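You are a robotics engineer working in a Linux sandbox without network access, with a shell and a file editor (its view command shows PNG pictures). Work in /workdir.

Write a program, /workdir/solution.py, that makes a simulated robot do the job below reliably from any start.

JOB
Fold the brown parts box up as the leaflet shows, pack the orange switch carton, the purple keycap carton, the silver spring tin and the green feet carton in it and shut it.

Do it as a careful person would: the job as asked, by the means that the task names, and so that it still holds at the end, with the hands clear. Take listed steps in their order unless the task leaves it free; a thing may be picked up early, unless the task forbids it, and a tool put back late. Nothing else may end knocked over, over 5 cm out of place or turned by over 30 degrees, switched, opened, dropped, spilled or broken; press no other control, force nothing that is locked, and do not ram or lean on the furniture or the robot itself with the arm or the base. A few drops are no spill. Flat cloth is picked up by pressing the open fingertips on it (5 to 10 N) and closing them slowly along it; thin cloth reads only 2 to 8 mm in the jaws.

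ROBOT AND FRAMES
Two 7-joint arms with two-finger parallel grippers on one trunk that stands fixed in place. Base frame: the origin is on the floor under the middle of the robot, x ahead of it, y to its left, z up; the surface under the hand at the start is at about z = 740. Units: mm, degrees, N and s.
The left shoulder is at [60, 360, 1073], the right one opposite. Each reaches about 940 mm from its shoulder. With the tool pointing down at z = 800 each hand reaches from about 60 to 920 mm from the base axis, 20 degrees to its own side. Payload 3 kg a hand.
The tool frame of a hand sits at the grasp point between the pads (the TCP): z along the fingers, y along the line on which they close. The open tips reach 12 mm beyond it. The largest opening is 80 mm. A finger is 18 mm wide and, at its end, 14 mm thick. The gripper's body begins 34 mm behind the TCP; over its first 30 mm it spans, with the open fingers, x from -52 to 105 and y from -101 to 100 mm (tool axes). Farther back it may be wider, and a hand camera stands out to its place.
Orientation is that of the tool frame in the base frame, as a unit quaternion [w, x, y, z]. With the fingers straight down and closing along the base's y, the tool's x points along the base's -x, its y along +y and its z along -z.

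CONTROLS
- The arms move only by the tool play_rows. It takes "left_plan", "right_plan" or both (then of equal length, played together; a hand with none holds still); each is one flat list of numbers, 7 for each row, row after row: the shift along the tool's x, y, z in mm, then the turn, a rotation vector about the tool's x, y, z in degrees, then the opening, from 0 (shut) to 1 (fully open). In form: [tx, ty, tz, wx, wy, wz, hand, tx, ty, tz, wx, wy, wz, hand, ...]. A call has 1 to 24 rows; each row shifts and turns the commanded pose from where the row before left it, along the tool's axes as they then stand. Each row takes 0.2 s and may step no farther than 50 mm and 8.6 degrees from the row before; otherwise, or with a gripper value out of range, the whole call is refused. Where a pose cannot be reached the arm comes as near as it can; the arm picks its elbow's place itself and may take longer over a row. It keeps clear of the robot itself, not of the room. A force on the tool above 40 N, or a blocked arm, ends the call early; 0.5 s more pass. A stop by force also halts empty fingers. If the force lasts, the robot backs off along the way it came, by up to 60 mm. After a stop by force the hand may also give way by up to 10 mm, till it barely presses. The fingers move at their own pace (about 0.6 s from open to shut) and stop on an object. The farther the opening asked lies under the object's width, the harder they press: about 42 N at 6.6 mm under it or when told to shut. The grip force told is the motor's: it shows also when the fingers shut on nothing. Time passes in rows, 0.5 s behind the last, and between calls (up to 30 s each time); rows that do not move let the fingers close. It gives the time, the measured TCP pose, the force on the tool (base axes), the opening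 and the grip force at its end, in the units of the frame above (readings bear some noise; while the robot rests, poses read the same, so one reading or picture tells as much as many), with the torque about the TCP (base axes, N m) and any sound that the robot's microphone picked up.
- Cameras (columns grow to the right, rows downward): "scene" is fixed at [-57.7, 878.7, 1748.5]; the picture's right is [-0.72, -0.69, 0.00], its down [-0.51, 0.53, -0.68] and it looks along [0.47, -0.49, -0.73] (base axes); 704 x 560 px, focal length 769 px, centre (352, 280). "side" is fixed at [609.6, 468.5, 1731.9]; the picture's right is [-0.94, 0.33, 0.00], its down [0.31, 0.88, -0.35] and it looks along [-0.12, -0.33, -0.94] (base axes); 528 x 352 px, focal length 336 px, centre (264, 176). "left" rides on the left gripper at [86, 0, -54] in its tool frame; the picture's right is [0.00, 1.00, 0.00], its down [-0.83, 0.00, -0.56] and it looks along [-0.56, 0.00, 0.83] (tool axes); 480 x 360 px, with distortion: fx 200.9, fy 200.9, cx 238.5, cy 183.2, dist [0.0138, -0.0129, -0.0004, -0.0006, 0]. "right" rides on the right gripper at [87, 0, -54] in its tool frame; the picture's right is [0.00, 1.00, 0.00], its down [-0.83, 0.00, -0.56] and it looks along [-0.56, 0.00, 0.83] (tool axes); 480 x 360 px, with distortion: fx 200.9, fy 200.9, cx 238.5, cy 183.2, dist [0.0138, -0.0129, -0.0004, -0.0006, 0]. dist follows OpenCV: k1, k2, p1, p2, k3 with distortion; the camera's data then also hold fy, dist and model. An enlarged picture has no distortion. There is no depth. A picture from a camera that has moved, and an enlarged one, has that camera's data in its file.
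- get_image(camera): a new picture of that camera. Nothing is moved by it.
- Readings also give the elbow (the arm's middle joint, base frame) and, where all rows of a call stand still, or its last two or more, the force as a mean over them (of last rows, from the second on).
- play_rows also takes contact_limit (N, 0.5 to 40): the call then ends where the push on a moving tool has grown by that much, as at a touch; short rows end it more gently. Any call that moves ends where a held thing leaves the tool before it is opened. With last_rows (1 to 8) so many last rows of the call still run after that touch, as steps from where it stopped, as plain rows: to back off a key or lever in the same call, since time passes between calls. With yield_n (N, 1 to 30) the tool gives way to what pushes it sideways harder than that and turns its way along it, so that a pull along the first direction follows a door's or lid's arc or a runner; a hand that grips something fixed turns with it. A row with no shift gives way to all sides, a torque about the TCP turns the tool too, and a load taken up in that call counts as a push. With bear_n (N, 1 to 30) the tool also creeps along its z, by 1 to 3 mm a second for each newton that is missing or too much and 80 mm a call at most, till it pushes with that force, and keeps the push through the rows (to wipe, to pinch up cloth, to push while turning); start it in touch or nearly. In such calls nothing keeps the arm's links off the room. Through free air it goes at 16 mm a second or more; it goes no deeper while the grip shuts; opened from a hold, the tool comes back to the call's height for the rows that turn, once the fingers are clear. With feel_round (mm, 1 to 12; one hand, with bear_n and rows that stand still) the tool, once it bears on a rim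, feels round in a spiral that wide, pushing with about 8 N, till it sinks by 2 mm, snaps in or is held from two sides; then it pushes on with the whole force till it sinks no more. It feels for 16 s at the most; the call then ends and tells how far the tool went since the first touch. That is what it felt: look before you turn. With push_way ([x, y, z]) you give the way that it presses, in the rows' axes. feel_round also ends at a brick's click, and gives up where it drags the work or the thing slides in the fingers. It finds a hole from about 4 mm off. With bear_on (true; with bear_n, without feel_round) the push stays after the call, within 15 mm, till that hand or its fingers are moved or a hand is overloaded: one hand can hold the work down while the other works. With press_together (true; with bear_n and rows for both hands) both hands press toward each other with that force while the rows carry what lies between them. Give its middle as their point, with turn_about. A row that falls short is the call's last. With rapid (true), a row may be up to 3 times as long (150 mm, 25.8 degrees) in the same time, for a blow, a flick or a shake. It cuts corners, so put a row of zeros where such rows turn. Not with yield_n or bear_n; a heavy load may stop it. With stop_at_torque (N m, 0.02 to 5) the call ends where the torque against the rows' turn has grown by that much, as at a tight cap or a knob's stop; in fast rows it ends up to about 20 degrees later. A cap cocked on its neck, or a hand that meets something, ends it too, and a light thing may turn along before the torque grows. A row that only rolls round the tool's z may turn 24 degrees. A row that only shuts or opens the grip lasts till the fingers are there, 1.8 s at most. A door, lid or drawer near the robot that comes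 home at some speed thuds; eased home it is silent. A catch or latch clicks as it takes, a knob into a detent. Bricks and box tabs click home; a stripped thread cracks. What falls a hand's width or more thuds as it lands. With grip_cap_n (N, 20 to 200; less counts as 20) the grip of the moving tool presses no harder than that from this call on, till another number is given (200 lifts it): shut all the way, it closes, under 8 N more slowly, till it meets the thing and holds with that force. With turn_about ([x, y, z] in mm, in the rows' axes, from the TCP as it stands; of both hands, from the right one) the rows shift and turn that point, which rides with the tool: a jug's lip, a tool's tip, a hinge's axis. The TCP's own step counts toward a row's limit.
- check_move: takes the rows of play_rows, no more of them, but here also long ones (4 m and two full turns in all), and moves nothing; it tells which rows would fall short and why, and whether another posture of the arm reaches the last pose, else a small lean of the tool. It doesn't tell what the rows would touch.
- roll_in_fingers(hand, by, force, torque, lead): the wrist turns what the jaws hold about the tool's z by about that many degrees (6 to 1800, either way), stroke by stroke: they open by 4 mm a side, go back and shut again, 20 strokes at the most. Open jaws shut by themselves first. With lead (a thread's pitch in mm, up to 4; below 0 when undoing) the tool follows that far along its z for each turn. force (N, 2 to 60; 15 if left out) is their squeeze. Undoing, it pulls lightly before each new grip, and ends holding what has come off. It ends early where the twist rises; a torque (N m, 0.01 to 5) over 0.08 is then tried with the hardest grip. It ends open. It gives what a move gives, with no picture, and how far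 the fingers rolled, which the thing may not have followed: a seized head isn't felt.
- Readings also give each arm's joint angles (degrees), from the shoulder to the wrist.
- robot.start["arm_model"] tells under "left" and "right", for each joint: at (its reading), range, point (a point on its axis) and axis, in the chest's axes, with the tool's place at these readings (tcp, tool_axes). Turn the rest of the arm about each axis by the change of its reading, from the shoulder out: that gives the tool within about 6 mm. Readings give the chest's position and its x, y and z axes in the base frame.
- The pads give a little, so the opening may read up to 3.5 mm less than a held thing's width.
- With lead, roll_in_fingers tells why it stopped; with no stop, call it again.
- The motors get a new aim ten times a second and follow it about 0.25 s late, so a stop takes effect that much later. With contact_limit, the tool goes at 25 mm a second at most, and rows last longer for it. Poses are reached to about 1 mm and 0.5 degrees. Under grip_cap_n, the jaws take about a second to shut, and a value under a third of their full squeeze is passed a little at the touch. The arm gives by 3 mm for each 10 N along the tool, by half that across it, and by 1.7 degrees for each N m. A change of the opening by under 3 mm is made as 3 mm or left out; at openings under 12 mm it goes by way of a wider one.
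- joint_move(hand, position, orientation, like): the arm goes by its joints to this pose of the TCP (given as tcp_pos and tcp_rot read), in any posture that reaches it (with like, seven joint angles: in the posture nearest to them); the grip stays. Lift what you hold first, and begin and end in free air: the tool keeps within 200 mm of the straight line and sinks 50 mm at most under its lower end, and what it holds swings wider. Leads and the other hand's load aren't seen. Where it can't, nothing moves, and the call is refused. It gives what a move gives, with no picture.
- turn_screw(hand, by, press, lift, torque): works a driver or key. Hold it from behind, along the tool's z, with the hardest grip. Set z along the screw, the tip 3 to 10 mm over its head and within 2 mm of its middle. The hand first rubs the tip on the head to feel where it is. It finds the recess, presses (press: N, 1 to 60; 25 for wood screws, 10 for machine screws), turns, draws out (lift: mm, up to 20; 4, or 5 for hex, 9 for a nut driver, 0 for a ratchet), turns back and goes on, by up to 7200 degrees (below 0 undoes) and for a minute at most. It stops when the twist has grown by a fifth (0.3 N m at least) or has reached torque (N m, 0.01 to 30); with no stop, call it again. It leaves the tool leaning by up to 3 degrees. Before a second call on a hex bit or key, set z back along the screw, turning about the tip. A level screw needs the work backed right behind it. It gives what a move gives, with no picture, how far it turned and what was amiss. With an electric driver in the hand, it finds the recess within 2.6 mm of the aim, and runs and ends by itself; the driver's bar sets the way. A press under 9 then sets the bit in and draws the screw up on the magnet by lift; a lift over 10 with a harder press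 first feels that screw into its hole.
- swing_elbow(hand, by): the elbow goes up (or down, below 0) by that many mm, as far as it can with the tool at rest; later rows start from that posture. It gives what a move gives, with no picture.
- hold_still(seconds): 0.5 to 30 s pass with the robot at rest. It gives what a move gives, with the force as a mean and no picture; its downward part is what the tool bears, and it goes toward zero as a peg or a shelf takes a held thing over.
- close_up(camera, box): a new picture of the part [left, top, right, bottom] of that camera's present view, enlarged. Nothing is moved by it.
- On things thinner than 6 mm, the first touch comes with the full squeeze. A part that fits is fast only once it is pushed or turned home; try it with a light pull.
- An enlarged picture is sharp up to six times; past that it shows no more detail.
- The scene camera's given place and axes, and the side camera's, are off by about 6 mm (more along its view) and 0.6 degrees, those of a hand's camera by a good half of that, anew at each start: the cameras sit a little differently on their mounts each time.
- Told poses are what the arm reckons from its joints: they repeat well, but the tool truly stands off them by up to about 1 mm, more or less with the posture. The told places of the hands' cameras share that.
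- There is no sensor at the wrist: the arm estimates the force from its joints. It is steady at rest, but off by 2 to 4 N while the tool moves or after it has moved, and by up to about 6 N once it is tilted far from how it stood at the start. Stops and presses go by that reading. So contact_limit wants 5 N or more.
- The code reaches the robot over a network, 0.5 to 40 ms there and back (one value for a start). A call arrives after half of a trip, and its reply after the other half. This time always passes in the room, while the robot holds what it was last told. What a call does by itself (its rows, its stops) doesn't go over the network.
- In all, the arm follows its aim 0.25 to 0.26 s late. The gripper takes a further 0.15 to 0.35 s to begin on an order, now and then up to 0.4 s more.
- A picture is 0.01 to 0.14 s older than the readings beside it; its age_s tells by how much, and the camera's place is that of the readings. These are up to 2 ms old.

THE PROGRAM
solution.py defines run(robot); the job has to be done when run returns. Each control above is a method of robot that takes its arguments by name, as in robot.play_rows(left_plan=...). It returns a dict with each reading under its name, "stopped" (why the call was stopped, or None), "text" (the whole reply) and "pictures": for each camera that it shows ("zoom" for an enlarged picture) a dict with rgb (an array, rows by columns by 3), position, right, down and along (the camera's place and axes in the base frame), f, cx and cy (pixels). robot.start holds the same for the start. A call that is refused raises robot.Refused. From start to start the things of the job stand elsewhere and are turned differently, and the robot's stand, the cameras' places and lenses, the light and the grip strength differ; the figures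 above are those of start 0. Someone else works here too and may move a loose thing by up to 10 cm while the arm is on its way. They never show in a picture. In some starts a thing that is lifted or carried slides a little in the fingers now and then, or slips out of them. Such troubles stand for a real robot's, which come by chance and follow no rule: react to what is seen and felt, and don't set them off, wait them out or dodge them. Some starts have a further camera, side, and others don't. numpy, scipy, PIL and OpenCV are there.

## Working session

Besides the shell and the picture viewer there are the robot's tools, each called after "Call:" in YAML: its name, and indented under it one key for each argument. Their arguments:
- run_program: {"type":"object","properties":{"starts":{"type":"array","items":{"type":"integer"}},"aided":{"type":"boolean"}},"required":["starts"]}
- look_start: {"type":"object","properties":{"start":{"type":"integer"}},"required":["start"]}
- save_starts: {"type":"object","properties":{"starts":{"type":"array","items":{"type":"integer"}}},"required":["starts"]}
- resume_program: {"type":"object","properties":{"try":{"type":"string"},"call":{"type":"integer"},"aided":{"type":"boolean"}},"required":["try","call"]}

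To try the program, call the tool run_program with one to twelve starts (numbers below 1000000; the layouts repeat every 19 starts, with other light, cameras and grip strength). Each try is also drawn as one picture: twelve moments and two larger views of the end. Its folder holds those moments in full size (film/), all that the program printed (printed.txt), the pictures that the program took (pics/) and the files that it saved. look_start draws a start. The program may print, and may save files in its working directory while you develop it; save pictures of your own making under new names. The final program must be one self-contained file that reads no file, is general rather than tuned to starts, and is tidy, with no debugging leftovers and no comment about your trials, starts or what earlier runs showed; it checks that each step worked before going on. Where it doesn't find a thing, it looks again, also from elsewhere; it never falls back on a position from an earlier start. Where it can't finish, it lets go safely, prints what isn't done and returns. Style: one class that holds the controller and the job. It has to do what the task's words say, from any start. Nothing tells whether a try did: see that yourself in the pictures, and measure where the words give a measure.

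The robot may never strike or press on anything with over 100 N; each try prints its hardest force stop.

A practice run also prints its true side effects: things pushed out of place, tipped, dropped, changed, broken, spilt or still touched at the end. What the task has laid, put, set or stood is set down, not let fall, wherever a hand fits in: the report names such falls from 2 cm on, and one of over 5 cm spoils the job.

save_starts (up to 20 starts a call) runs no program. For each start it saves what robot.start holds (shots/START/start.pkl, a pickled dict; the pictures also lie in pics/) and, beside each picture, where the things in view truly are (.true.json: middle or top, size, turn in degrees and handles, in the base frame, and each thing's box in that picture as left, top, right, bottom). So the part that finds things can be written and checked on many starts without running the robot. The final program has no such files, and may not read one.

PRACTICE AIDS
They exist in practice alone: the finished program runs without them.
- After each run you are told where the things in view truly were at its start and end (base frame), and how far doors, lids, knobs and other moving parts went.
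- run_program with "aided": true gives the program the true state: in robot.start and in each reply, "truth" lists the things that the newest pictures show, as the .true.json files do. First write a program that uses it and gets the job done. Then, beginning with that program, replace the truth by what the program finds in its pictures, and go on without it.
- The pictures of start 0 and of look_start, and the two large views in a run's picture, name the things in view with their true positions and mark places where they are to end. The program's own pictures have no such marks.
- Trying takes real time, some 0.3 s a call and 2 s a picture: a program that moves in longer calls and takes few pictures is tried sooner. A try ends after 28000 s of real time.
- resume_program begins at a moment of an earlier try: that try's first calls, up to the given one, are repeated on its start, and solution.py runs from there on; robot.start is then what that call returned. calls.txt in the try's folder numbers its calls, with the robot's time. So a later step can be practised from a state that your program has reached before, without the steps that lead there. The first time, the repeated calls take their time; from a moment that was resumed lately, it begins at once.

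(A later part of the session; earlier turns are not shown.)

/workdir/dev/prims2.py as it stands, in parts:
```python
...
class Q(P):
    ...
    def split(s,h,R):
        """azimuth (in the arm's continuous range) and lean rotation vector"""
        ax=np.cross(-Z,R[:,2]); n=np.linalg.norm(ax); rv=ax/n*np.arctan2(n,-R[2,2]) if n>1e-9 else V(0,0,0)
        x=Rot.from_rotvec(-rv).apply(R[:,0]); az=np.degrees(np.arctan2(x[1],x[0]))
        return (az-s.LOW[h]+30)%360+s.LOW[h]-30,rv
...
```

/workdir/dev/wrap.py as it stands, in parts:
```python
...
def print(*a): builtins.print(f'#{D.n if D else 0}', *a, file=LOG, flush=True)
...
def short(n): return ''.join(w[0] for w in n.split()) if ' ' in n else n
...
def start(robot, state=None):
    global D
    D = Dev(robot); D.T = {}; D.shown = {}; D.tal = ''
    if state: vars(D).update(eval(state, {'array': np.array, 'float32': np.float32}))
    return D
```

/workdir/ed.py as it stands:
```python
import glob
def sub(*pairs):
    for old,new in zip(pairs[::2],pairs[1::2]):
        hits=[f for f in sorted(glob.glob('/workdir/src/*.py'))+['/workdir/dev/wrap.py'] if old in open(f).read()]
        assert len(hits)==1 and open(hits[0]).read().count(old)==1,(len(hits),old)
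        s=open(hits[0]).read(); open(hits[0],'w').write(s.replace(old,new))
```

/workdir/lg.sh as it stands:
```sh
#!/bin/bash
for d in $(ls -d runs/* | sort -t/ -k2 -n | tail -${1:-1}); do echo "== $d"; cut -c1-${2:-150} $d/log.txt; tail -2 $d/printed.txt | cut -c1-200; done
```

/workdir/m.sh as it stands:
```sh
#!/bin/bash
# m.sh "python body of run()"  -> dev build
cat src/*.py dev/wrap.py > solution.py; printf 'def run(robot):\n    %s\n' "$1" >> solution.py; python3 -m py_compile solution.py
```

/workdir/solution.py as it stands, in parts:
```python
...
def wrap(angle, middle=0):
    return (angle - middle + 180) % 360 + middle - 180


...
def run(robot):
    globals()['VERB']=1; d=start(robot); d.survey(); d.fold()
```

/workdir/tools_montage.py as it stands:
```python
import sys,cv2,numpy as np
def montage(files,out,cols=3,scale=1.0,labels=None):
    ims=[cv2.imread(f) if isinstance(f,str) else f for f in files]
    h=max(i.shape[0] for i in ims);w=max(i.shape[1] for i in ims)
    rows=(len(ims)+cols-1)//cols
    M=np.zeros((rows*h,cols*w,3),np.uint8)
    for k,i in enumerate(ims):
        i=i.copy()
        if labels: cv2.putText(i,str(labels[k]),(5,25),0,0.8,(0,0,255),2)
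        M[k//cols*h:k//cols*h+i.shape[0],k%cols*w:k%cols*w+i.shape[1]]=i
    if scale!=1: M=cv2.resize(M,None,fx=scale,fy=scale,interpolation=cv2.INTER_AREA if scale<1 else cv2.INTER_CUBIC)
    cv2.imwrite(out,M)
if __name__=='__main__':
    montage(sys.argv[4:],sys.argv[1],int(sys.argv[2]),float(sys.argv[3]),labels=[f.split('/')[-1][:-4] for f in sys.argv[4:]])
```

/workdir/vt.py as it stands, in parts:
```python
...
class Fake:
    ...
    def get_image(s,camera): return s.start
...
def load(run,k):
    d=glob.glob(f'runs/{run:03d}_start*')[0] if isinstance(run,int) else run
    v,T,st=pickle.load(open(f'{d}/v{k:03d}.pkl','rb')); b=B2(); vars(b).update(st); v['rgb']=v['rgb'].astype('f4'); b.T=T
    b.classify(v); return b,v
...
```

```bash
cd /workdir && cat dev/e32.py; ls dev runs | tail -130 | tr '\n' ' '; cat runs/064_start4/calls.txt | sed -n 315,352p | cut -c1-200; nproc
```

```text
def run(robot):
    d=S(robot); d.box_from_truth(); d.only=('wing','lid','back wall'); d.open={'left':.6,'right':0}
    d.park('left'); h='right'; k='left'; d.hop(h,d.tip(h,(0,-58,27),d.T(0),o=.5)); d.grip_front(h,0,0,0); d.carry(h,(500,150),-25,9999,-999); d.see('moved',update=False)
    g=d.cmd[h]; G=lambda t: d.tilted(50*t,75*min(1,1.3*t))
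    d.play({h:[(*G(t)(*g),0) for t in np.linspace(0,1,12)[1:]]},step=20,say='tilted')
    def b(t,ab,fl,o=0,up=0,L=162,dz=0): return d.bite(G(t)(d.W(-45,61.5,1.5))[0]+d.B@V(0,*cs(ab))*L+dz*Z,fl,o,up)
    d.over(k,b(1,47.5,47,1,70),z=330); d.play({k:[b(1,47.5,47,1,70),b(1,47.5,47,1)]},step=20); d.play({k:[b(1,47.5,47)]},say='bite')
    ts=np.linspace(1,0,14)[1:]
    d.play({h:[(*G(t)(*g),0) for t in ts],k:[b(t,62-14.5*t,90-43*t,L=161) for t in ts]},step=48,turn=8.3,say='down'); d.wait(4); d.ang('down')
    d.play({k:[b(0,a,np.interp(a,[8,25],[115,90]),L=161) for a in np.linspace(58,8,14)]},say='turned'); d.wait(5); d.ang('turned')
    d.play({k:[b(0,a,np.interp(a,[8,16],[115,80]),L=161) for a in np.linspace(9,16,6)]}); d.play({k:[b(0,16,80,.5)]}); d.play({k:[b(0,16,80,.5,50)]}); d.ang('rest'); d.park(k)
    d.release(h); d.hop(h,(V(420,-300,940),tool(180),1)); d.see('moved',size=400,at=(0,-150,0)); d.call('get_image',camera='side'); T=d.last['truth']; d.truth=lambda r=None: {t['name'].replace('brown parts box ',''):t for t in T}
    d.pack(h,'orange switch carton',True,38,(0,25),180); d.pack(h,'purple keycap carton',False,62,(0,-21),270)
    d.pack(h,'silver spring tin',True,42,(63.5,-2),0); d.pack(h,'green feet carton',False,44,(-63,0),180); del d.truth
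    d.over(h,(V(420,-200,940),tool(245),.3)); d.see('packed',size=200)
dev: e1.py e10.py e11.py e12.py e13.py e14.py e15.py e16.py e17.py e18.py e19.py e2.py e20.py e21.py e22.py e23.py e24.py e25.py e26.py e27.py e28.py e29.py e3.py e30.py e31.py e32.py e33.py e34.py e35.py e36.py e4.py e5.py e6.py e7.py e8.py e9.py kin.py lib.py prims.py prims2.py prims3.py wrap.py  runs: 002_start0 003_start4 004_start4 005_start4 006_start4 007_start4 008_start4 009_start4 010_start4 011_start4 012_start4 013_start4 014_start4 015_start4 016_start4 017_start4 018_start4 019_start4 020_start4 021_start4 022_start4 023_start4 024_start4 025_start4 026_start4 027_start4 028_start4 029_start4 030_start4 031_start4 032_start4 033_start4 034_start4 035_start4 036_start4 037_start4 038_start4 039_start4 040_start4 041_start4 042_start4 043_start4 044_start4 045_start4 046_start4 047_start4 048_start4 049_start4 050_start4 051_start4 052_start4 053_start4 054_start4 055_start4 056_start4 057_start4 058_start4 059_start4 060_start4 061_start4 062_start4 063_start4 064_start4 315 577.9 s play_rows
316 578.6 s play_rows
317 579.9 s play_rows
318 580.6 s play_rows
319 581.4 s play_rows
320 584.3 s play_rows
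321 584.3 s get_image
322 584.3 s get_image
323 585.3 s joint_move
324 586.1 s joint_move
325 588.5 s play_rows
326 591.3 s play_rows
327 591.3 s get_image
328 591.3 s get_image
329 592.5 s play_rows
330 594.0 s play_rows
331 598.2 s play_rows
332 602.4 s play_rows
333 604.0 s play_rows
334 605.5 s play_rows
335 608.6 s play_rows
336 613.1 s hold_still
337 616.4 s play_rows
338 621.9 s hold_still
339 623.6 s play_rows
340 624.9 s play_rows
341 625.6 s play_rows
342 626.3 s play_rows
343 627.5 s play_rows
344 628.3 s play_rows
345 629.0 s play_rows
346 631.9 s play_rows
347 632.0 s get_image
348 632.0 s get_image
349 633.7 s joint_move
350 636.8 s joint_move
2
```

```bash
cd /workdir && ./lg.sh 9 220 | head -60; cat runs/064_start4/states.txt | tail -2 | cut -c1-900; ls runs/064_start4 runs/064_start4/film; cat dev/prims3.py | tail -60
```

```text
== runs/056_start4
#2 press r p [510.7  82.9 808.3] err [0.3 1.  8.5] 0.5 loc [ 39.9 -55.4  68.3] Fl [-6.1  0.  15.9] w 23.8 q [  52   36   -2  113   94    9 -106]
#7 under l p [590.3 347.9 757.5] err [ 0.2  0.5 -0. ] 0.1 loc [  0.  218.4  17.5] Fl [-1.6 -0.2 -0.5] w 32.4 q [-22  46  12 105  32  67  31]
#8 under ANG [498.0, 150.0, 741.0] -25.0 0 bw=8 llw=90 lid=4 lf=102 rbe=86 rlw=90
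#10 [30  8 92 50] ANG [498.0, 151.0, 742.0] -25.0 0 bw=29 llw=90 lid=10 lf=102 rbe=86 rlw=90
#12 [50 22 92 50] ANG [498.0, 151.0, 742.0] -25.0 0 bw=55 llw=90 lid=14 lf=102 rbe=86 rlw=90
#14 [65 38 92 50] ANG [498.0, 151.0, 742.0] -25.0 1 bw=81 llw=90 lid=14 lf=102 rbe=89 rlw=90
#16 [78 55 92 48] ANG [498.0, 151.0, 743.0] -25.0 1 bw=90 llw=90 lid=37 lf=102 rbe=90 rlw=90
#18 [82 60 92 46] ANG [498.0, 151.0, 743.0] -25.0 1 bw=90 llw=90 lid=48 lf=102 rbe=90 rlw=90
#20 left ANG [496.0, 145.0, 741.0] -25.0 0 bw=90 lbe=90 llw=90 lid=45 lf=102 rbe=90 rlw=90
#21  l p [500.7 154.8 844.2] err [0.9 0.9 0.5] 0.4 loc [  0.4   5.5 104.2] Fl [-0.2 -0.2  3.1] w 32.4 q [-10  22  23 132  47  49  40]
#22 [84 66 92 43] ANG [495.0, 142.0, 741.0] -25.0 0 bw=90 lbe=90 llw=90 lid=53 lf=102 rbe=90 rlw=90
#23  l p [497.6 148.7 837.3] err [0.5 0.6 0.2] 0.2 loc [ 0.2 -1.3 97.3] Fl [-3.4 -0.7  2. ] w 32.4 q [ -8  22  24 133  46  45  42]
#24 [86 70 92 40] ANG [493.0, 140.0, 741.0] -25.0 0 bw=90 lbe=90 llw=90 lid=60 lf=102 rbe=90 rlw=90
#26 entry ANG [494.0, 140.0, 741.0] -25.0 0 bw=90 lbe=90 lfe=90 llw=90 lid=60 lf=102 rbe=90 rlw=90
#27  l p [495.5 143.1 827.9] err [1.2 1.  0.3] 0.3 loc [ 0.7 -7.3 87.9] Fl [-1.   1.3  1. ] w 32.4 q [ -8  23  25 133  45  42  43]
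#28 [88 76 92 38] ANG [493.0, 138.0, 741.0] -25.0 0 bw=90 lbe=90 lfe=90 llw=90 lid=69 lf=102 rbe=90 rlw=90
#29  l p [492.8 138.1 816.6] err [1.  1.3 0.4] 0.3 loc [  0.3 -13.   76.6] Fl [-0.7 -0.2  1.1] w 32.4 q [ -6  24  25 134  44  38  44]
#30 [90 83 92 35] ANG [492.0, 137.0, 741.0] -25.0 0 bw=90 lbe=90 lfe=90 llw=90 lid=80 lf=102 rbe=90 rlw=90
#31  l p [491.2 134.9 806.1] err [0.6 0.8 0.6] 0.4 loc [  0.2 -16.6  66.1] Fl [-2.3 -0.4  3.3] w 32.4 q [ -5  25  25 134  44  36  44]
#32 [91 90 92 35] ANG [491.0, 135.0, 741.0] -25.0 0 bw=90 lfe=90 llw=90 lid=90 lf=102 rbe=90 rlw=90
#33 press l p [491.3 135.  803.3] err [0.7 0.8 0.8] 0.2 loc [  0.3 -16.4  63.3] Fl [-1.4  0.1  2.7] w 32.4 q [ -5  26  25 134  44  36  44]
#35 shut ANG [491.0, 135.0, 741.0] -25.0 0 bw=90 lbe=90 lfe=90 lid=93 lf=102 rbe=90 rlw=90
#37 off ANG [489.0, 131.0, 741.0] -25.0 0 bw=88 lbe=89 llw=90 lid=83 lf=102 rbe=89 rlw=90
#40 end ANG [481.0, 133.0, 741.0] -23.0 0 lfe=90 lid=56 lf=102 rbe=87 rlw=90
== runs/057_start4
#12 moved ANG [498.0, 150.0, 742.0] -25.0 0 bw=0
#13 tilted r p [462.1  68.3 846.3] err [ 0.  -0.3  2.6] 0.2 loc [  0.2 -90.1 106.3] Fl [-4.6  3.3 -0.2] w 9.4 q [ -34   76   68  125 -139   24  -29]
#16 bite l p [ 522.7  304.1 1057.3] err [ 0.1 -0.8  0.2] 0.2 loc [-44.6 149.3 317.3] Fl [-1.8 -1.9  1.4] w 2.7 q [ 18   0 -25 123  35  85 -44]
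#17 down r p [475.4  97.1 781.4] err [-0.  -0.2  2.4] 0.5 loc [  0.1 -58.3  41.4] Fl [-2.8  0.6  2.4] w 9.4 q [ -8  66  62 106 -72  59 -69]
#17 down l p [517.9 292.5 920.1] err [ 0.7 -0.8  0.4] 0.4 loc [-44.  136.7 180.1] Fl [-2.1 -1.2 -0.7] w 2.7 q [ 23   0 -14 144   0  36 -17]
#19 down ANG [498.0, 152.0, 743.0] -24.0 1 llw=90 lid=20 lf=21
#20 turned l p [546.9 355.4 797.3] err [ 0.7 -0.1  0.8] 0.3 loc [-44.3 206.   57.3] Fl [-1.9  0.7  1.3] w 2.7 q [ 52  30 -45 143 -21   9   8]
#22 turned ANG [497.0, 150.0, 741.0] -24.0 0 llw=90 lid=6 lf=105
#26 rest ANG [498.0, 151.0, 741.0] -25.0 0 llw=90 lid=7 lf=60
#34 moved ANG [498.0, 150.0, 741.0] -25.0 0 llw=90 lid=7 lf=60
#38 orange switch carton r p [ 435.9 -211.2  763.4] err [-1.1 -0.2 -0.6] 0.1 loc [  96.4 -353.6   23.4] Fl [-1.7  1.2 -0.5] w 37.4 q [ 20  20   1 153  -4   7 -25]
#41 down r p [507.4 172.  762.5] err [-1.2 -0.7  0.5] 0.2 loc [-0.8 23.9 22.5] Fl [-2.5 -0.8  3.5] w 37.4 q [53 51 -3 89  4 40 72]
#46 purple keycap carton r p [ 557.3 -193.5  763.2] err [-0.7 -0.5 -0.8] 0.2 loc [ 198.9 -286.3   23.2] Fl [-2.   0.8 -1.4] w 60.1 q [   2   31   14  130  -20   21 -100]
#49 down r p [488.3 130.7 762.2] err [-0.8 -0.3  0.2] 0.2 loc [ -0.6 -21.6  22.2] Fl [-2.2 -1.   4.3] w 60.1 q [ 40  45   9 101 -12  35  -9]
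#54 silver spring tin r p [ 489.8 -266.3  763.4] err [-0.2 -0.3 -0.6] 0.2 loc [ 168.5 -380.8   23.4] Fl [-2.4  2.6 -0.5] w 40.2 q [ 10  23   1 146  -3  11 -33]
#57 down r p [554.2 121.4 762.2] err [-0.5  0.   0.2] 0.0 loc [63.  -2.2 22.2] Fl [-2.4 -0.1  3.4] w 40.2 q [ 26  53  21  90 -25  42 -96]
#62 green feet carton r p [ 504.8 -136.7  762.7] err [-0.2  0.3 -1.3] 0.2 loc [ 127.3 -257.    22.7] Fl [-1.9  0.8 -1.2] w 42.1 q [  6  30  16 134 -26  19 -97]
#65 down r p [441.6 177.1 765.7] err [0.7 0.5 3.7] 0.5 loc [-62.6   0.7  25.7] Fl [-1.8 -2.4  8.7] w 42.5 q [ 57  45  -3 100   4  36  77]
#69 packed ANG [499.0, 151.0, 741.0] -25.0 0 llw=90 lf=60
== runs/058_start4
#5 press r p [507.9  85.2 808.4] err [1.  1.1 8.6] 0.7 loc [ 35.5 -55.   68.4] Fl [-5.5  1.2 16.8] w 24.6 q [  49   36    1  113   93    7 -107]
#10 under l p [568.5 357.8 766.7] err [ 0.2 -0.   0.4] 0.1 loc [-24.8 217.7  26.7] Fl [-1.7 -1.5 -2.5] w 31.6 q [ -4  40  -7 111  44  68  23]
#11 under ANG [499.0, 150.0, 741.0] -25.0 0 llw=90 lid=7 lf=60 rlw=90
#13 [30 10 92 50] ANG [499.0, 150.0, 742.0] -25.0 0 llw=90 lid=12 lf=60 rlw=90
#15 [55 14 92 55] ANG [499.0, 150.0, 742.0] -25.0 0 bw=53 llw=90 lid=17 lf=60
#17 [80 16 92 55] ANG [499.0, 150.0, 741.0] -25.0 0 bw=80 llw=90 lid=17 lf=60 rlw=90
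#19 [88 24 92 55] ANG [499.0, 150.0, 742.0] -25.0 0 bw=90 llw=90 lid=20 lf=60 rlw=90
#21 [89 45 92 55] ANG [499.0, 150.0, 741.0] -25.0 0 bw=90 llw=90 lid=40 lf=21 rlw=90
#23 left ANG [499.0, 149.0, 741.0] -25.0 0 bw=90 llw=90 lid=41 lf=38 rlw=90
#25 60 ANG [498.0, 146.0, 741.0] -25.0 0 bw=90 llw=90 lid=56 lf=38
#26 OFF r p [500.4  64.7 845.4] err [ 0.3 -4.9 -2.1] 0.2 loc [ 37.3 -76.7 105.4] Fl [-1.7 -8.5 -5.4] w 24.2 q [ 48  28   1 120  86   8 -99]
#27 pushed r p [507.2  79.8 826.2] err [ 0.4 -4.1 -4.4] 0.4 loc [ 37.1 -60.2  86.2] Fl [-0.4 -4.5 -7.4] w 24.2 q [  48   32    2  116   86    7 -100]
#27 OFF r p [507.2  79.8 826.2] err [ 0.4 -4.1 -4.4] 0.4 loc [ 37.1 -60.2  86.2] Fl [-0.4 -4.5 -7.4] w 24.2 q [  48   32    2  116   86    7 -100]
#28 pushed ANG [499.0, 147.0, 741.0] -24.0 0 bw=90 llw=90 lid=51 lf=100 rlw=90
324 {'box': array([499. , 151.2, -24.9]), 'angle': {'front wall': float(91.49110845240733), 'wall top': float(70.98404822828036), 'inner wall': float(105.69703322766678), 'back wall': 0.0, 'lid': 0.0, 'lid flap': 0.0, 'left side': float(89.89676823758016), 'left front ear': float(82.08587436301104), 'left back ear': float(86.00537023986963), 'left lid wing': float(92.37613230476762), 'right side': float(89.52049161729697), 'right front ear': float(83.23854536445387), 'right back ear': float(85.28904085847795), 'right lid wing': float(91.57242763687852)}, 'mount': {'left': array([1.2, 0.8, 3.7, 0.4, 0.2, 0.1]), 'right': array([-1.7,  0.9, -0.8,  0.3, -0.1,  0.4])}, 'white': {'left': array([157.9, 152.3, 142. ], dtype=float32), 'right': array([155.5, 157.1, 149.2], dtype=float32)}, 'edge': float(295.0), 'leaflet': float(870.0), 'tray': int(-75)}
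350 {'box': array([498.5, 151.4, -24.6]), 'angle': {'front wall': float(92.14117828601952), 'wall top': float(68.48490856675652), 'inner wall': float(106.33815726110691), 'back wall': float(7.347859483620749), 'lid': float(12.007052325698108), 'lid flap': float(59.799547750314176), 'left side': float(90.313260098836), 'left front ear': float(83.36885520624453), 'left back ear': float(86.68565400175666), 'left lid wing': float(91.96095429310036), 'right side': float(88.90360233259375), 'right front ear': float(83.87035437473567), 'right back ear': float(84.98611452071005), 'right lid wing': float(90.80292552996349)}, 'mount': {'left': array([1.2, 0.8, 3.7, 0.4, 0.2, 0.1]), 'right': array([-1.7,  0.9, -0.8,  0.3, -0.1,  0.4])}, 'white': {'left': array([157.9, 152.3, 142. ], dtype=float32), 'right': array([155.5, 157.1, 149.2], dtype=float32)}, 'edge': float(295.0), 'leaflet': float(870.0),
runs/064_start4:
calls.txt
film
film.png
log.txt
pics
printed.txt
solution.py
states.txt
v001.pkl
v002.pkl
v003.pkl
v004.pkl
v005.pkl
v006.pkl
v007.pkl
v008.pkl
v009.pkl
v010.pkl
v011.pkl
v012.pkl
v013.pkl
v014.pkl
v015.pkl
v016.pkl
v017.pkl
v018.pkl
v019.pkl
v020.pkl
v021.pkl
v022.pkl
v023.pkl
v024.pkl
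v025.pkl
v026.pkl
v027.pkl
v028.pkl
v029.pkl
v030.pkl
v031.pkl
v032.pkl
v033.pkl
v034.pkl
v035.pkl
v036.pkl
v037.pkl
v038.pkl
v039.pkl
v040.pkl
v041.pkl
v042.pkl
v043.pkl
v044.pkl
v045.pkl
v046.pkl
v047.pkl
v048.pkl
v049.pkl
v050.pkl
v051.pkl
v052.pkl
v053.pkl
v054.pkl
v055.pkl
v056.pkl

runs/064_start4/film:
00_0s.png
01_29s.png
02_59s.png
03_88s.png
04_112s.png
05_145s.png
06_199s.png
07_250s.png
08_324s.png
09_400s.png
10_530s.png
11_637s.png
        Dev.play(s,{h:[(s.cmd[h][0]+up*Z,s.cmd[h][1])]*3}); s.sync(h)
    def lidframe(s,a4,a5=0):
        e=lambda a: V(0,*cs(a)); h5=V(0,61.5,1.5)+49*e(a4); return h5,e(a4+a5),e(a4+a5+90)
    def wingpose(s,h,sx,a4,o,up=0,lean0=30,cam=270):
        h5,e,n=s.lidframe(a4); R=s.T(cam,90,lean0-a4); p=h5+72*e+22*n+V(sx*92,0,0)
        q=s.tip(h,p,R,(0,0,8),o); return (q[0]-up*R[:,2],R,o)
    def flappose(s,h,a4,a5,a6,o,up=0,cam=180,X0=0,r=18):
        h5,e,n=s.lidframe(a4,a5); h6=h5+113*e; a=a4+a5+a6; R=s.T(cam,90,90-a)
        return s.tip(h,h6+(r+up)*V(0,*cs(a))+V(X0,0,0),R,(0,0,12),o)
    def grip_front(s,h,X0,lean,press=3):
        az=0 if X0>=0 else 180; R=s.T(az,az,lean); f=lambda z,o: s.tip(h,(X0,-58.2,z),R,(0,0,12),o)
        s.over(h,f(27,.5)); s.play({h:[f(27,.5)]},step=25); s.play({h:[f(27,0)]})
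        if press: s.play({h:[f(27-press,0)]},step=1.5)
    def raise2(s,h,at,L,pre=5.5,top=80):
        u=unit(at(1,0)[0]-at(0,0)[0])
        s.over(h,at(L+45,0)); s.play({h:[at(L+6,15),at(L+6,5)]}); s.play({h:[at(L+6,-1.5)]},step=1)
        zc=-1.5+s.meas(h)[0][2]-s.cmd[h][0][2]
        s.play({h:[at(L+6,zc-1),at(L-pre+1,zc-1)]},step=1); e=(s.meas(h)[0]-s.cmd[h][0])@u
        print(f'#{s.n} preload zc={zc:.1f} e={e:.1f} F {s.force(h)@u:.1f}')
        r=L-pre+1-np.clip(1.3*(4.8-e),0,4); pt=lambda a,r: (r*cs(a)[0],zc+r*cs(a)[1])
        s.play({h:[at(r,zc-1),at(r,zc-1),at(r,zc+1),at(r,zc+3)]+[at(*pt(a,r)) for a in range(8,41,4)]},step=5); print(f'#{s.n} top1 r={r:.1f} {s.force(h)@u:.1f}')
        o=.55; g=lambda x,z: at(x,z,6,o)
        s.play({h:[at(L+7,30),g(L+7,30),g(L+7,30),g(L+7,8)]},step=8); s.ang('stroke1')
        r=L-pre; s.play({h:[g(L+6,zc+3),g(L,zc+3),g(r,zc+3)]+[g(*pt(a,r)) for a in range(8,top+1,4)]},step=3); print(f'#{s.n} top2 {s.force(h)@u:.1f}'); s.ang('top2'); s.wait(4)
        s.play({h:[g(*pt(a,r+3)) for a in(70,60,50)]+[g(L+5,L*.7)]},step=8)
    def crease3(s,h,hinge,az,L,r,peak,lean=15,dwell=6,back=75,cam=None):
        R=s.T(az if cam is None else cam,az,lean); u=dirv(az); H=V(*hinge,1.5); f=lambda a: s.swing(H,u,Z,r,a,R)
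        e0=s.touch(H+u*(L+2)+.4*L*Z,u,R)
        s.over(h,(e0[0]+s.B@u*60,s.cmd[h][1],0)); s.over(h,(e0[0]+s.B@u*60,R,0)); s.play({h:[(e0[0]+s.B@u*10+25*Z,R,0),e0]})
        s.play({h:[f(a) for a in np.linspace(38,peak,int((peak-38)/7))]},step=6)
        s.ang(f'peak {peak}'); s.wait(dwell)
        s.play({h:[f(a) for a in np.linspace(peak,back,10)]},step=10); s.rise(h)
    def tilted(s,th,up):
        H=s.W(0,-63,0); Q=rot(s.B@X,th); return lambda p,R=np.eye(3): (H+Q@(p-H)+up*Z,Q@R)
    def bite(s,hinge,a,o,up=0,cam=180,r=24):
        R=s.T(cam,90,90-a); return (hinge-R[:,2]*(r+up+12),R,o)
    def chain(s,a4,a5=0,a6=0,sl=113,r=0,off=0):
        e=lambda a: V(0,*cs(a)); p=V(0,61.5,1.5)+49*e(a4)+sl*e(a4+a5)+r*e(a4+a5+a6)
        return p+off*e(a4+a5+(a6 if r else 0)-90)
    def pad(s,h,p,w,lean,X0=0):
        R=s.T(180,90,lean); sg=np.sign((s.B.T@R)[1,1]); return s.tip(h,p+X0*X,R,(0,sg*w/2,12),w/80)
    def posture(s,h,p,R):
        best=None; a=s.arms[h]; sg=1 if h=='left' else -1
        for q7 in(-170,-100,-30,40,100):
            az=np.degrees(np.arctan2(p[1]-sg*360,p[0]-60))
            q,e=a.ik(p,R,[-sg*az,15,0,110,0,60,q7]); m=np.minimum(q-a.rng[:,0],a.rng[:,1]-q)
            sc=min(m.min(),40)-50*e-.05*abs(q[2])
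            if best is None or sc>best[0]: best=(sc,q)
        return best[1]
    def hop(s,h,pose,z=200):
        s.rise(h,z); p=V(pose[0][0],pose[0][1],740+z); s.jm(h,p,pose[1],s.posture(h,*pose[:2])); s.play({h:[(p,pose[1],pose[2])]})
    def onlid(s,h,a4,a5,sl,lean,X0=0,dn=0):
        R=s.T(270,90,lean); n=s.B@V(0,*cs(a4+a5-90)); p,R,o=s.tip(h,s.chain(a4,a5,sl=sl,off=1.5-dn)+X0*X,R,(8.75,0,12),.4)
        return p+n*max(0,17.5*R[:,0]@n),R,o
    def pack(s,h,name,across,width,XY,cam):
        t=s.truth()[name]; az=t['yaw']+(0 if across else 90); az=(az-190)%180+190
        c=V(*t['centre'][:2],744+8+12); R=tool(az); o=min(1,(width+18)/80)
        s.over(h,(c,R,o),z=110); s.play({h:[(c,R,o)]},step=25); s.play({h:[(c,R,0)]},say=name); w=s.last[h+'_gripper_width']
        q=s.W(*XY,3+8+12); R=s.T(cam); s.over(h,(q,R,0),z=95); s.play({h:[(q+6*Z,R,0)]},step=20); s.play({h:[(q-1*Z,R,0)]},step=2,say='down')
        s.play({h:[(q-1*Z,R,(width+6)/80)]}); s.rise(h,100)
```

```bash
cd /workdir && cat >> dev/wrap.py <<'EOF'
def peek(d, t=''):
    r = d.robot.get_image(camera='scene'); T = {x['name'].replace('brown parts box ', ''): x for x in r.get('truth', [])}
    b = T.get('brown parts box', {})
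    print('PEEK', t, b.get('centre'), b.get('yaw'), b.get('tilt'), *[f"{short(n)}={T[n]['now']:.0f}" for n in ('back wall', 'lid', 'lid flap', 'left lid wing', 'right lid wing') if n in T])
EOF
cat > st.sh <<'EOF'
#!/bin/bash
# st.sh run call -> state repr
grep "^$2 " runs/$1_start*/states.txt | cut -d' ' -f2-
EOF
chmod +x st.sh
./m.sh "d=start(robot, '''$(./st.sh 064 324)'''); w=d.wait; d.wait=lambda s:(peek(d),w(s),peek(d)); d.untouched=False; d.crease_flap(); peek(d); d.inspect(['lid','back wall'])"
```

```text
(no output)
```

Call:
resume_program:
  try: "064_start4"
  call: 324
  aided: true

```text
start 4: the program crashed; ended at 590 s after 2 calls; force stops 0; side effects: none; picture: runs/065_start4/film.png
truly, at the start (base frame, mm): brown parts box middle [554.0, 134.0, 741.0], turned -78.0 degrees; orange switch carton middle [437.0, -211.0, 754.0], turned 50.0 degrees; brown parts box inside top [556.0, 134.0, 743.0], turned -78.0 degrees; purple keycap carton middle [558.0, -193.0, 753.0], turned 43.0 degrees; silver spring tin middle [490.0, -266.0, 753.0], turned 47.0 degrees; green feet carton middle [505.0, -137.0, 753.0], turned 53.0 degrees; teal t-shirt middle [529.0, -536.0, 786.0], its own corners (two of the hem, then the upper outer ends) [[627.0, -579.0, 742.0], [595.0, -560.0, 741.0], [626.0, -496.0, 770.0], [625.0, -510.0, 744.0]], the middle of its top edge [470.0, -515.0, 819.0], 12% lying open; brown parts box left back ear middle [614.0, 270.0, 741.0], turned to 0.0 degrees (shut 90.0, open 0.0); brown parts box left lid wing middle [699.0, 276.0, 741.0], turned to 0.0 degrees (shut 90.0, open 0.0); brown parts box back wall middle [639.0, 151.0, 741.0], turned to -0.0 degrees (shut 90.0, open 0.0); brown parts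 box lid middle [718.0, 167.0, 741.0], turned to -0.0 degrees (shut 90.0, open 0.0); blue order tray middle [496.0, -204.0, 746.0], turned 47.0 degrees; brown parts box left side middle [530.0, 253.0, 741.0], turned to 0.0 degrees (shut 90.0, open 0.0); brown parts box lid flap middle [793.0, 183.0, 741.0], turned to 0.0 degrees (shut 90.0, open 0.0); brown parts box right lid wing middle [743.0, 60.0, 741.0], turned to 0.0 degrees (shut 90.0, open 0.0); brown parts box right back ear middle [663.0, 33.0, 741.0], turned to 0.0 degrees (shut 90.0, open 0.0)
truly, at the end (base frame, mm): brown parts box middle [498.0, 151.0, 742.0], turned -25.0 degrees; orange switch carton middle [437.0, -211.0, 754.0], turned 50.0 degrees; brown parts box inside top [499.0, 153.0, 743.0], turned -25.0 degrees; purple keycap carton middle [558.0, -193.0, 753.0], turned 43.0 degrees; silver spring tin middle [490.0, -266.0, 753.0], turned 47.0 degrees; green feet carton middle [505.0, -137.0, 753.0], turned 53.0 degrees; brown parts box wall top middle [474.0, 98.0, 791.0], turned to 80.0 degrees (shut 90.0, open 0.0); brown parts box inner wall middle [475.0, 102.0, 768.0], turned to 99.0 degrees (shut 90.0, open 0.0); brown parts box front wall middle [472.0, 95.0, 766.0], turned to 89.5 degrees (shut 90.0, open 0.0); brown parts box right front ear middle [535.0, 69.0, 767.0], turned to 89.6 degrees (shut 90.0, open 0.0); brown parts box left front ear middle [412.0, 127.0, 767.0], turned to 89.6 degrees (shut 90.0, open 0.0); brown parts box right side middle [586.0, 110.0, 766.0], turned to 88.7 degrees (shut 90.0, open 0.0); brown parts box left side middle [410.0, 192.0, 766.0], turned to 88.7 degrees (shut 90.0, open 0.0); brown parts box right back ear middle [587.0, 177.0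, 767.0], turned to 84.8 degrees (shut 90.0, open 0.0); brown parts box left back ear middle [461.0, 236.0, 767.0], turned to 84.5 degrees (shut 90.0, open 0.0); brown parts box back wall middle [535.0, 229.0, 741.0], turned to -0.0 degrees (shut 90.0, open 0.0)
truly, parts that move: brown parts box left back ear turns from 90 (shut) to 0 (open) degrees: 0 at the start, -7.9 to 144.8 on the way, 84.5 at the end; brown parts box left lid wing turns from 90 (shut) to 0 (open) degrees: 0 at the start, 0 to 153.5 on the way, 90.8 at the end; brown parts box back wall turns from 90 (shut) to 0 (open) degrees: -0 at the start, -0.9 to 1.3 on the way, -0 at the end; brown parts box lid turns from 90 (shut) to 0 (open) degrees: -0 at the start, -0.1 to 0.2 on the way, 0.2 at the end; brown parts box left side turns from 90 (shut) to 0 (open) degrees: 0 at the start, 0 to 138.4 on the way, 88.7 at the end; brown parts box lid flap turns from 90 (shut) to 0 (open) degrees: 0 at the start, 0 to 0.2 on the way, 0.2 at the end; brown parts box right lid wing turns from 90 (shut) to 0 (open) degrees: 0 at the start, 0 to 153.3 on the way, 90.5 at the end; brown parts box right back ear turns from 90 (shut) to 0 (open) degrees: 0 at the start, -5.9 to 145.5 on the way, 84.8 at the end
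(Robot())
  File "solution.py", line 970, in run
    d=start(robot, '''{'box': array([499. , 151.2, -24.9]), 'angle': {'front wall': float(91.49110845240733), 'wall top': float(70.98404822828036), 'inner wall': float(105.69703322766678), 'back wall': 0.0, 'lid': 0.0, 'lid flap': 0.0, 'left side': float(89.89676823758016), 'left front ear': float(82.08587436301104), 'left back ear': float(86.00537023986963), 'left lid wing': float(92.37613230476762), 'right side': float(89.52049161729697), 'right front ear': float(83.23854536445387), 'right back ear': float(85.28904085847795), 'right lid wing': float(91.57242763687852)}, 'mount': {'left': array([1.2, 0.8, 3.7, 0.4, 0.2, 0.1]), 'right': array([-1.7,  0.9, -0.8,  0.3, -0.1,  0.4])}, 'white': {'left': array([157.9, 152.3, 142. ], dtype=float32), 'right': array([155.5, 157.1, 149.2], dtype=float32)}, 'edge': float(295.0), 'leaflet': float(870.0), 'tray': int(-75)}'''); w=d.wait; d.wait=lambda s:(peek(d),w(s),peek(d)); d.untouched=False; d.crease_flap(); peek(d); d.inspect(['lid','back wall'])
                                                                                                                                                                                                                                                                                                                                                                                                                                                                                                                                                                                                                                                                                                                                                                                                                                                                                                                                                                                    ~~~~~~~~~~~~~^^
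  File "solution.py", line 852, in crease_flap
    self.pinch('right', grip, 10, 40)
    ~~~~~~~~~~^^^^^^^^^^^^^^^^^^^^^^^
  File "solution.py", line 948, in pinch
    try: super().pinch(hand, *a, **k)
         ~~~~~~~~~~~~~^^^^^^^^^^^^^^^
  File "solution.py", line 620, in pinch
    self.approach(hand, back)
    ~~~~~~~~~~~~~^^^^^^^^^^^^
  File "solution.py", line 945, in approach
    d = s.fitted - s.box
        ^^^^^^^^
AttributeError: 'Dev' object has no attribute 'fitted'
```

```bash
cd /workdir && ./lg.sh 1 200
```

```text
== runs/065_start4
        ^^^^^^^^
AttributeError: 'Dev' object has no attribute 'fitted'
```

```bash
cd /workdir && python3 - <<'EOF'
from ed import sub
sub("""            d = s.fitted - s.box
            if u and (""","""            d = s.fitted - s.box if u else 0
            if u and (""")
EOF
cat > r.sh <<'EOF'
#!/bin/bash
# r.sh run call "body" -> dev build resuming with saved state
cat src/*.py dev/wrap.py > solution.py; printf 'STATE = """%s"""\ndef run(robot):\n    d=start(robot, STATE)\n    %s\n' "$(./st.sh $1 $2)" "$3" >> solution.py; python3 -m py_compile solution.py
EOF
chmod +x r.sh; ./r.sh 064 324 "w=d.wait; d.wait=lambda s:(peek(d),w(s),peek(d)); d.untouched=False; d.crease_flap(); peek(d); d.inspect(['lid','back wall'])"
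```

```text
(no output)
```

Call:
resume_program:
  try: "064_start4"
  call: 324
  aided: true

```text
start 4: the program crashed; ended at 631 s after 26 calls; force stops 0; side effects: none; picture: runs/066_start4/film.png
truly, at the start (base frame, mm): brown parts box middle [554.0, 134.0, 741.0], turned -78.0 degrees; orange switch carton middle [437.0, -211.0, 754.0], turned 50.0 degrees; brown parts box inside top [556.0, 134.0, 743.0], turned -78.0 degrees; purple keycap carton middle [558.0, -193.0, 753.0], turned 43.0 degrees; silver spring tin middle [490.0, -266.0, 753.0], turned 47.0 degrees; green feet carton middle [505.0, -137.0, 753.0], turned 53.0 degrees; teal t-shirt middle [529.0, -536.0, 786.0], its own corners (two of the hem, then the upper outer ends) [[627.0, -579.0, 742.0], [595.0, -560.0, 741.0], [626.0, -496.0, 770.0], [625.0, -510.0, 744.0]], the middle of its top edge [470.0, -515.0, 819.0], 12% lying open; brown parts box left back ear middle [614.0, 270.0, 741.0], turned to 0.0 degrees (shut 90.0, open 0.0); brown parts box left lid wing middle [699.0, 276.0, 741.0], turned to 0.0 degrees (shut 90.0, open 0.0); brown parts box back wall middle [639.0, 151.0, 741.0], turned to -0.0 degrees (shut 90.0, open 0.0); brown parts box lid middle [718.0, 167.0, 741.0], turned to -0.0 degrees (shut 90.0, open 0.0); blue order tray middle [496.0, -204.0, 746.0], turned 47.0 degrees; brown parts box left side middle [530.0, 253.0, 741.0], turned to 0.0 degrees (shut 90.0, open 0.0); brown parts box lid flap middle [793.0, 183.0, 741.0], turned to 0.0 degrees (shut 90.0, open 0.0); brown parts box right lid wing middle [743.0, 60.0, 741.0], turned to 0.0 degrees (shut 90.0, open 0.0); brown parts box right back ear middle [663.0, 33.0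, 741.0], turned to 0.0 degrees (shut 90.0, open 0.0)
truly, at the end (base frame, mm): brown parts box middle [498.0, 152.0, 741.0], turned -25.0 degrees; orange switch carton middle [437.0, -211.0, 754.0], turned 50.0 degrees; brown parts box inside top [499.0, 153.0, 743.0], turned -25.0 degrees; purple keycap carton middle [558.0, -193.0, 753.0], turned 43.0 degrees; silver spring tin middle [490.0, -266.0, 753.0], turned 47.0 degrees; green feet carton middle [505.0, -137.0, 753.0], turned 53.0 degrees; brown parts box lid flap middle [591.0, 352.0, 806.0], turned to 59.3 degrees (shut 90.0, open 0.0); brown parts box left lid wing middle [482.0, 336.0, 786.0], turned to 90.7 degrees (shut 90.0, open 0.0); brown parts box wall top middle [473.0, 99.0, 791.0], turned to 78.9 degrees (shut 90.0, open 0.0); brown parts box lid middle [567.0, 300.0, 768.0], turned to 10.2 degrees (shut 90.0, open 0.0); brown parts box front wall middle [472.0, 96.0, 766.0], turned to 89.5 degrees (shut 90.0, open 0.0); brown parts box inner wall middle [475.0, 102.0, 768.0], turned to 100.1 degrees (shut 90.0, open 0.0); brown parts box right side middle [586.0, 111.0, 766.0], turned to 88.8 degrees (shut 90.0, open 0.0); brown parts box left back ear middle [460.0, 236.0, 767.0], turned to 84.9 degrees (shut 90.0, open 0.0); brown parts box right lid wing middle [649.0, 259.0, 786.0], turned to 90.4 degrees (shut 90.0, open 0.0); brown parts box back wall middle [534.0, 230.0, 745.0], turned to 9.1 degrees (shut 90.0, open 0.0)
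truly, parts that move: brown parts box left back ear turns from 90 (shut) to 0 (open) degrees: 0 at the start, 0 to 85 on the way, 84.9 at the end; brown parts box left lid wing turns from 90 (shut) to 0 (open) degrees: 0 at the start, 0 to 90.8 on the way, 90.7 at the end; brown parts box back wall turns from 90 (shut) to 0 (open) degrees: -0 at the start, -1.1 to 9.1 on the way, 9.1 at the end; brown parts box lid turns from 90 (shut) to 0 (open) degrees: -0 at the start, -0.7 to 27.3 on the way, 10.2 at the end; brown parts box left side turns from 90 (shut) to 0 (open) degrees: 0 at the start, 0 to 88.8 on the way, 88.8 at the end; brown parts box lid flap turns from 90 (shut) to 0 (open) degrees: 0 at the start, -0.1 to 103.7 on the way, 59.3 at the end; brown parts box right lid wing turns from 90 (shut) to 0 (open) degrees: 0 at the start, 0 to 90.4 on the way, 90.4 at the end; brown parts box right back ear turns from 90 (shut) to 0 (open) degrees: 0 at the start, 0 to 85 on the way, 84.9 at the end
Traceback (most recent call last):
  File "solution.py", line 972, in run
    w=d.wait; d.wait=lambda s:(peek(d),w(s),peek(d)); d.untouched=False; d.crease_flap(); peek(d); d.inspect(['lid','back wall'])
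                                                                                                   ~~~~~~~~~^^^^^^^^^^^^^^^^^^^^^
  File "solution.py", line 939, in inspect
    super().inspect(*a); s.report('insp')
    ~~~~~~~~~~~~~~~^^^^
  File "solution.py", line 533, in inspect
    views = self.look(middle=middle)
  File "solution.py", line 488, in look
    return [self.photograph(hand) for hand in HANDS]
            ~~~~~~~~~~~~~~~^^^^^^
  File "solution.py", line 926, in photograph
    pickle.dump((keep, s.T, s.state()), open(f'v{s.k:03d}.pkl', 'wb'))
    ~~~~~~~~~~~^^^^^^^^^^^^^^^^^^^^^^^^^^^^^^^^^^^^^^^^^^^^^^^^^^^^^^^
AttributeError: Can't get local object 'run.<locals>.<lambda>'
```

```bash
cd /workdir && ./lg.sh 1 200
```

```text
== runs/066_start4
#9 PEEK  [498.0, 153.0, 743.0] -24.0 2 lid=27 lf=19 llw=91
#10 PEEK  [498.0, 153.0, 743.0] -24.0 2 lid=27 lf=19 llw=91
#11 PEEK  [498.0, 152.0, 741.0] -25.0 0 bw=2 lid=8 lf=104 llw=91
#12 PEEK  [498.0, 152.0, 742.0] -25.0 0 bw=2 lid=8 lf=104 llw=91
#19 PEEK  [498.0, 152.0, 741.0] -25.0 0 lid=10 lf=59 llw=91
    ~~~~~~~~~~~^^^^^^^^^^^^^^^^^^^^^^^^^^^^^^^^^^^^^^^^^^^^^^^^^^^^^^^
AttributeError: Can't get local object 'run.<locals>.<lambda>'
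```

```bash
cd /workdir && python3 - <<'EOF'
import json,glob,cv2,numpy as np
from tools_montage import montage
S={}
ims=[]
for s in range(19):
    T={}
    for f in glob.glob(f'shots/{s}/pics/*.true.json')+glob.glob(f'shots/{s}/*.true.json'):
        d=json.load(open(f)); d=d if isinstance(d,list) else d.get('things',d)
        for t in d: T[t['name']]=t
    if s==0: print(T['silver spring tin'], T['orange switch carton'], T['blue order tray'])
    print(s,*[f"{n.split()[0]} {T[n]['centre'][:2]} {T[n].get('yaw')} {T[n].get('size')}".replace('.0','') for n in T if n.split()[0] in('orange','purple','silver','green','blue') and n.split()[-1] in('carton','tin','tray')])
    ims.append(cv2.imread(glob.glob(f'shots/{s}/pics/*right.png')[0]))
montage(ims,'tmp/a.png',5,.8,list(range(19)))
EOF
```

```text
Traceback (most recent call last):
  File "<stdin>", line 10, in <module>
KeyError: 'blue order tray'
```

View /workdir/tmp/a.png

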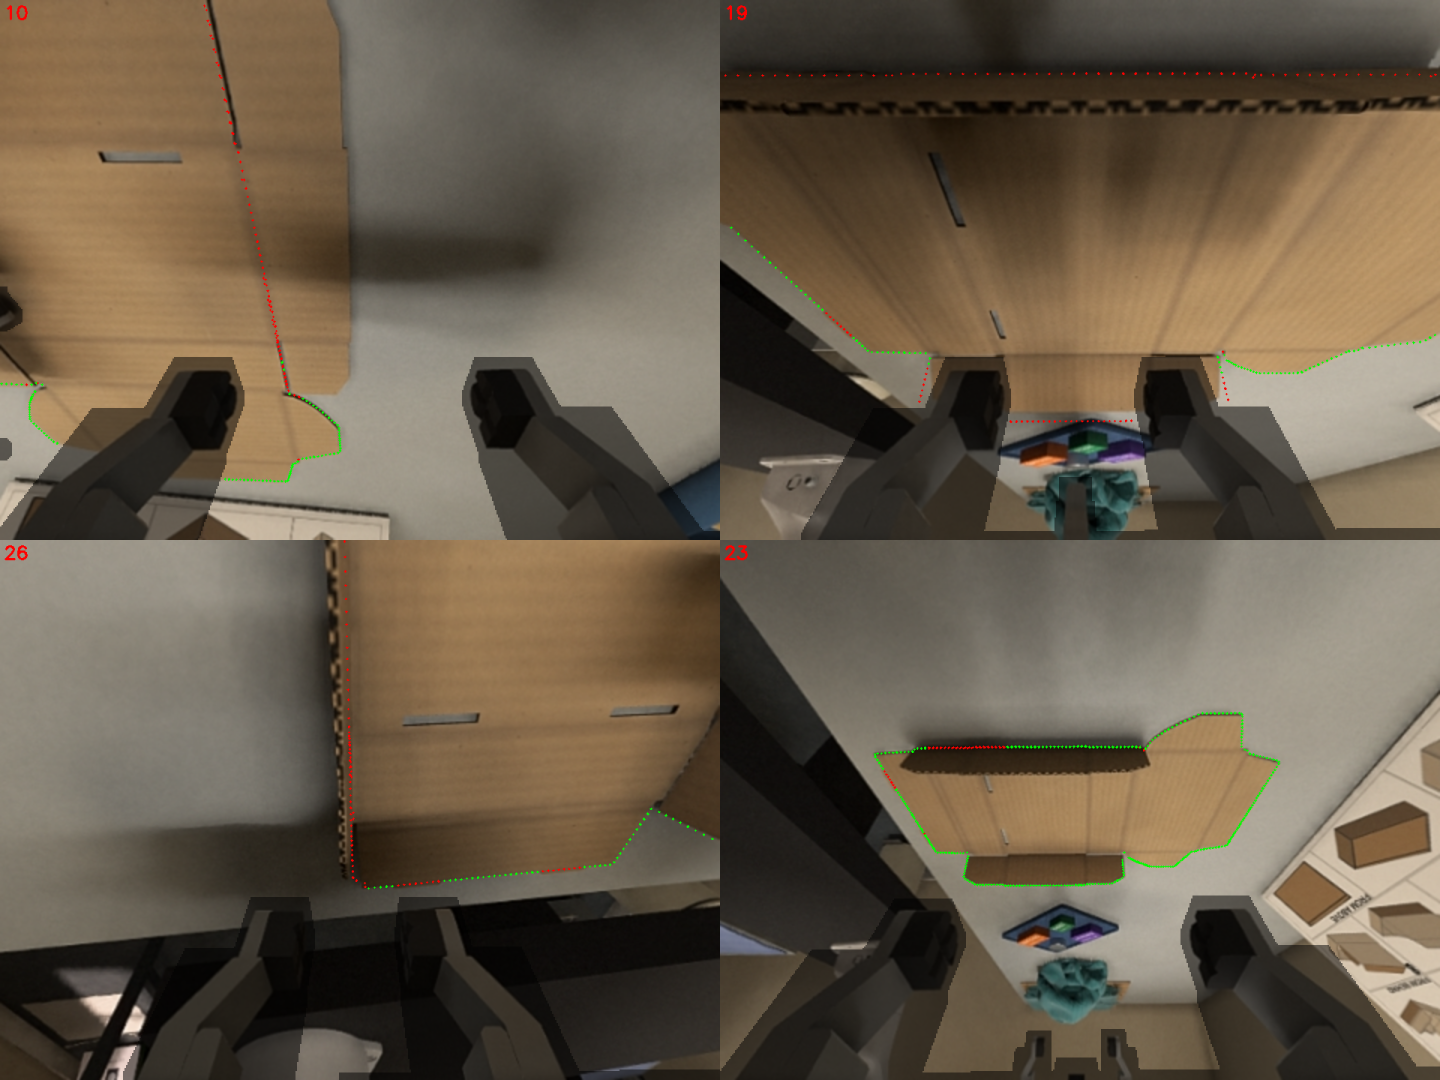

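```bash
cd /workdir && python3 - <<'EOF'
import json,glob,cv2,numpy as np
from tools_montage import montage
S={}
ims=[]
for s in range(19):
    T={}
    for f in glob.glob(f'shots/{s}/pics/*.true.json')+glob.glob(f'shots/{s}/*.true.json'):
        d=json.load(open(f)); d=d if isinstance(d,list) else d.get('things',d)
        for t in d: T[t['name']]=t
    if s==0: print(T['silver spring tin'], T['orange switch carton'])
    print(s,*[f"{n.split()[0][:3]} {T[n]['centre'][:2]} {T[n].get('yaw')} {T[n].get('size')}".replace('.0','').replace(', ',',') for n in T if n.split()[0] in('orange','purple','silver','green','blue') and n.split()[-1] in('carton','tin','tray')])
    ims.append(cv2.imread(glob.glob(f'shots/{s}/pics/*right.png')[0]))
montage(ims,'tmp/a.png',5,.8,list(range(19)))
EOF
```

```text
{'name': 'silver spring tin', 'centre': [557.0, -116.0, 753.0], 'size': [42.0, 42.0, 18.0], 'yaw': 154.0, 'tilt': 0, 'foot_top_z': [744.0, 762.0], 'box': [-6, 130, 33, 159]} {'name': 'orange switch carton', 'centre': [519.0, -182.0, 754.0], 'size': [76.0, 38.0, 20.0], 'yaw': 157.0, 'tilt': 0, 'foot_top_z': [744.0, 764.0]}
0 ora [519,-182] 157 [76,38,20] pur [467,-73] 150 [62,40,19] sil [557,-116] 154 [42,42,18] gre [429,-139] 160 [44,36,18]
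1 ora [433,-98] -7 [76,38,20] pur [514,-189] -14 [62,40,19] sil [415,-172] -10 [42,42,18] gre [532,-115] -4 [44,36,18] blu [471,-143] -10 [220,170,12]
2 ora [584,-211] 143 [76,38,20] pur [561,-91] 136 [62,40,19] sil [637,-156] 140 [42,42,18] gre [508,-146] 146 [44,36,18] blu [574,-153] 140 [220,170,12]
3 ora [426,-258] 150 [76,38,20] pur [388,-143] 143 [62,40,19] sil [472,-197] 147 [42,42,18] gre [343,-204] 153 [44,36,18]
4 ora [437,-211] 50 [76,38,20] pur [558,-193] 43 [62,40,19] sil [490,-266] 47 [42,42,18] gre [505,-137] 53 [44,36,18] blu [496,-204] 47 [220,170,12]
5 ora [608,-155] -15 [76,38,20] pur [675,-257] -22 [62,40,19] sil [580,-226] -18 [42,42,18] gre [703,-186] -12 [44,36,18] blu [639,-205] -18 [220,170,12]
6 ora [668,-126] -25 [76,38,20] pur [717,-238] -32 [62,40,19] sil [628,-191] -28 [42,42,18] gre [757,-173] -22 [44,36,18] blu [690,-181] -28 [220,170,12]
7 ora [617,-130] -69 [76,38,20] pur [574,-244] -76 [62,40,19] sil [543,-149] -72 [42,42,18] gre [648,-225] -66 [44,36,18] blu [595,-184] -72 [220,170,12]
8 ora [463,-223] 103 [76,38,20] pur [522,-117] 96 [62,40,19] sil [539,-215] 100 [42,42,18] gre [446,-125] 106 [44,36,18] blu [493,-173] 100 [220,170,12]
9 ora [456,-127] -45 [76,38,20] pur [464,-248] -52 [62,40,19] sil [397,-174] -48 [42,42,18] gre [523,-201] -42 [44,36,18] blu [458,-186] -48 [220,170,12]
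10 ora [486,-265] -167 [76,38,20] pur [380,-207] -174 [62,40,19] sil [478,-190] -170 [42,42,18] gre [388,-283] -164 [44,36,18]
11 ora [462,-117] 15 [76,38,20] pur [570,-171] 8 [62,40,19] sil [473,-192] 12 [42,42,18] gre [559,-96] 18 [44,36,18] blu [514,-145] 12 [220,170,12]
12 ora [589,-192] -155 [76,38,20] pur [472,-156] -162 [62,40,19] sil [565,-119] -158 [42,42,18] gre [496,-229] -152 [44,36,18] blu [533,-173] -158 [220,170,12]
13 ora [452,-113] -62 [76,38,20] pur [423,-231] -69 [62,40,19] sil [381,-140] -65 [42,42,18] gre [494,-204] -59 [44,36,18] blu [436,-169] -65 [220,170,12]
14 ora [463,-165] 113 [76,38,20] pur [502,-50] 106 [62,40,19] sil [536,-144] 110 [42,42,18] gre [429,-71] 116 [44,36,18] blu [483,-110] 110 [220,170,12]
15 ora [457,-306] 79 [76,38,20] pur [553,-231] 72 [62,40,19] sil [529,-328] 76 [42,42,18] gre [480,-208] 82 [44,36,18] blu [504,-271] 76 [220,170,12]
16 ora [447,-159] 101 [76,38,20] pur [508,-54] 94 [62,40,19] sil [522,-153] 98 [42,42,18] gre [432,-60] 104 [44,36,18] blu [478,-109] 98 [220,170,12]
17 ora [415,-222] 107 [76,38,20] pur [466,-111] 100 [62,40,19] sil [490,-208] 104 [42,42,18] gre [391,-125] 110 [44,36,18] blu [441,-169] 104 [220,170,12]
18 ora [445,-135] -63 [76,38,20] pur [414,-253] -70 [62,40,19] sil [374,-161] -66 [42,42,18] gre [485,-227] -60 [44,36,18] blu [428,-192] -66 [220,170,12]
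```

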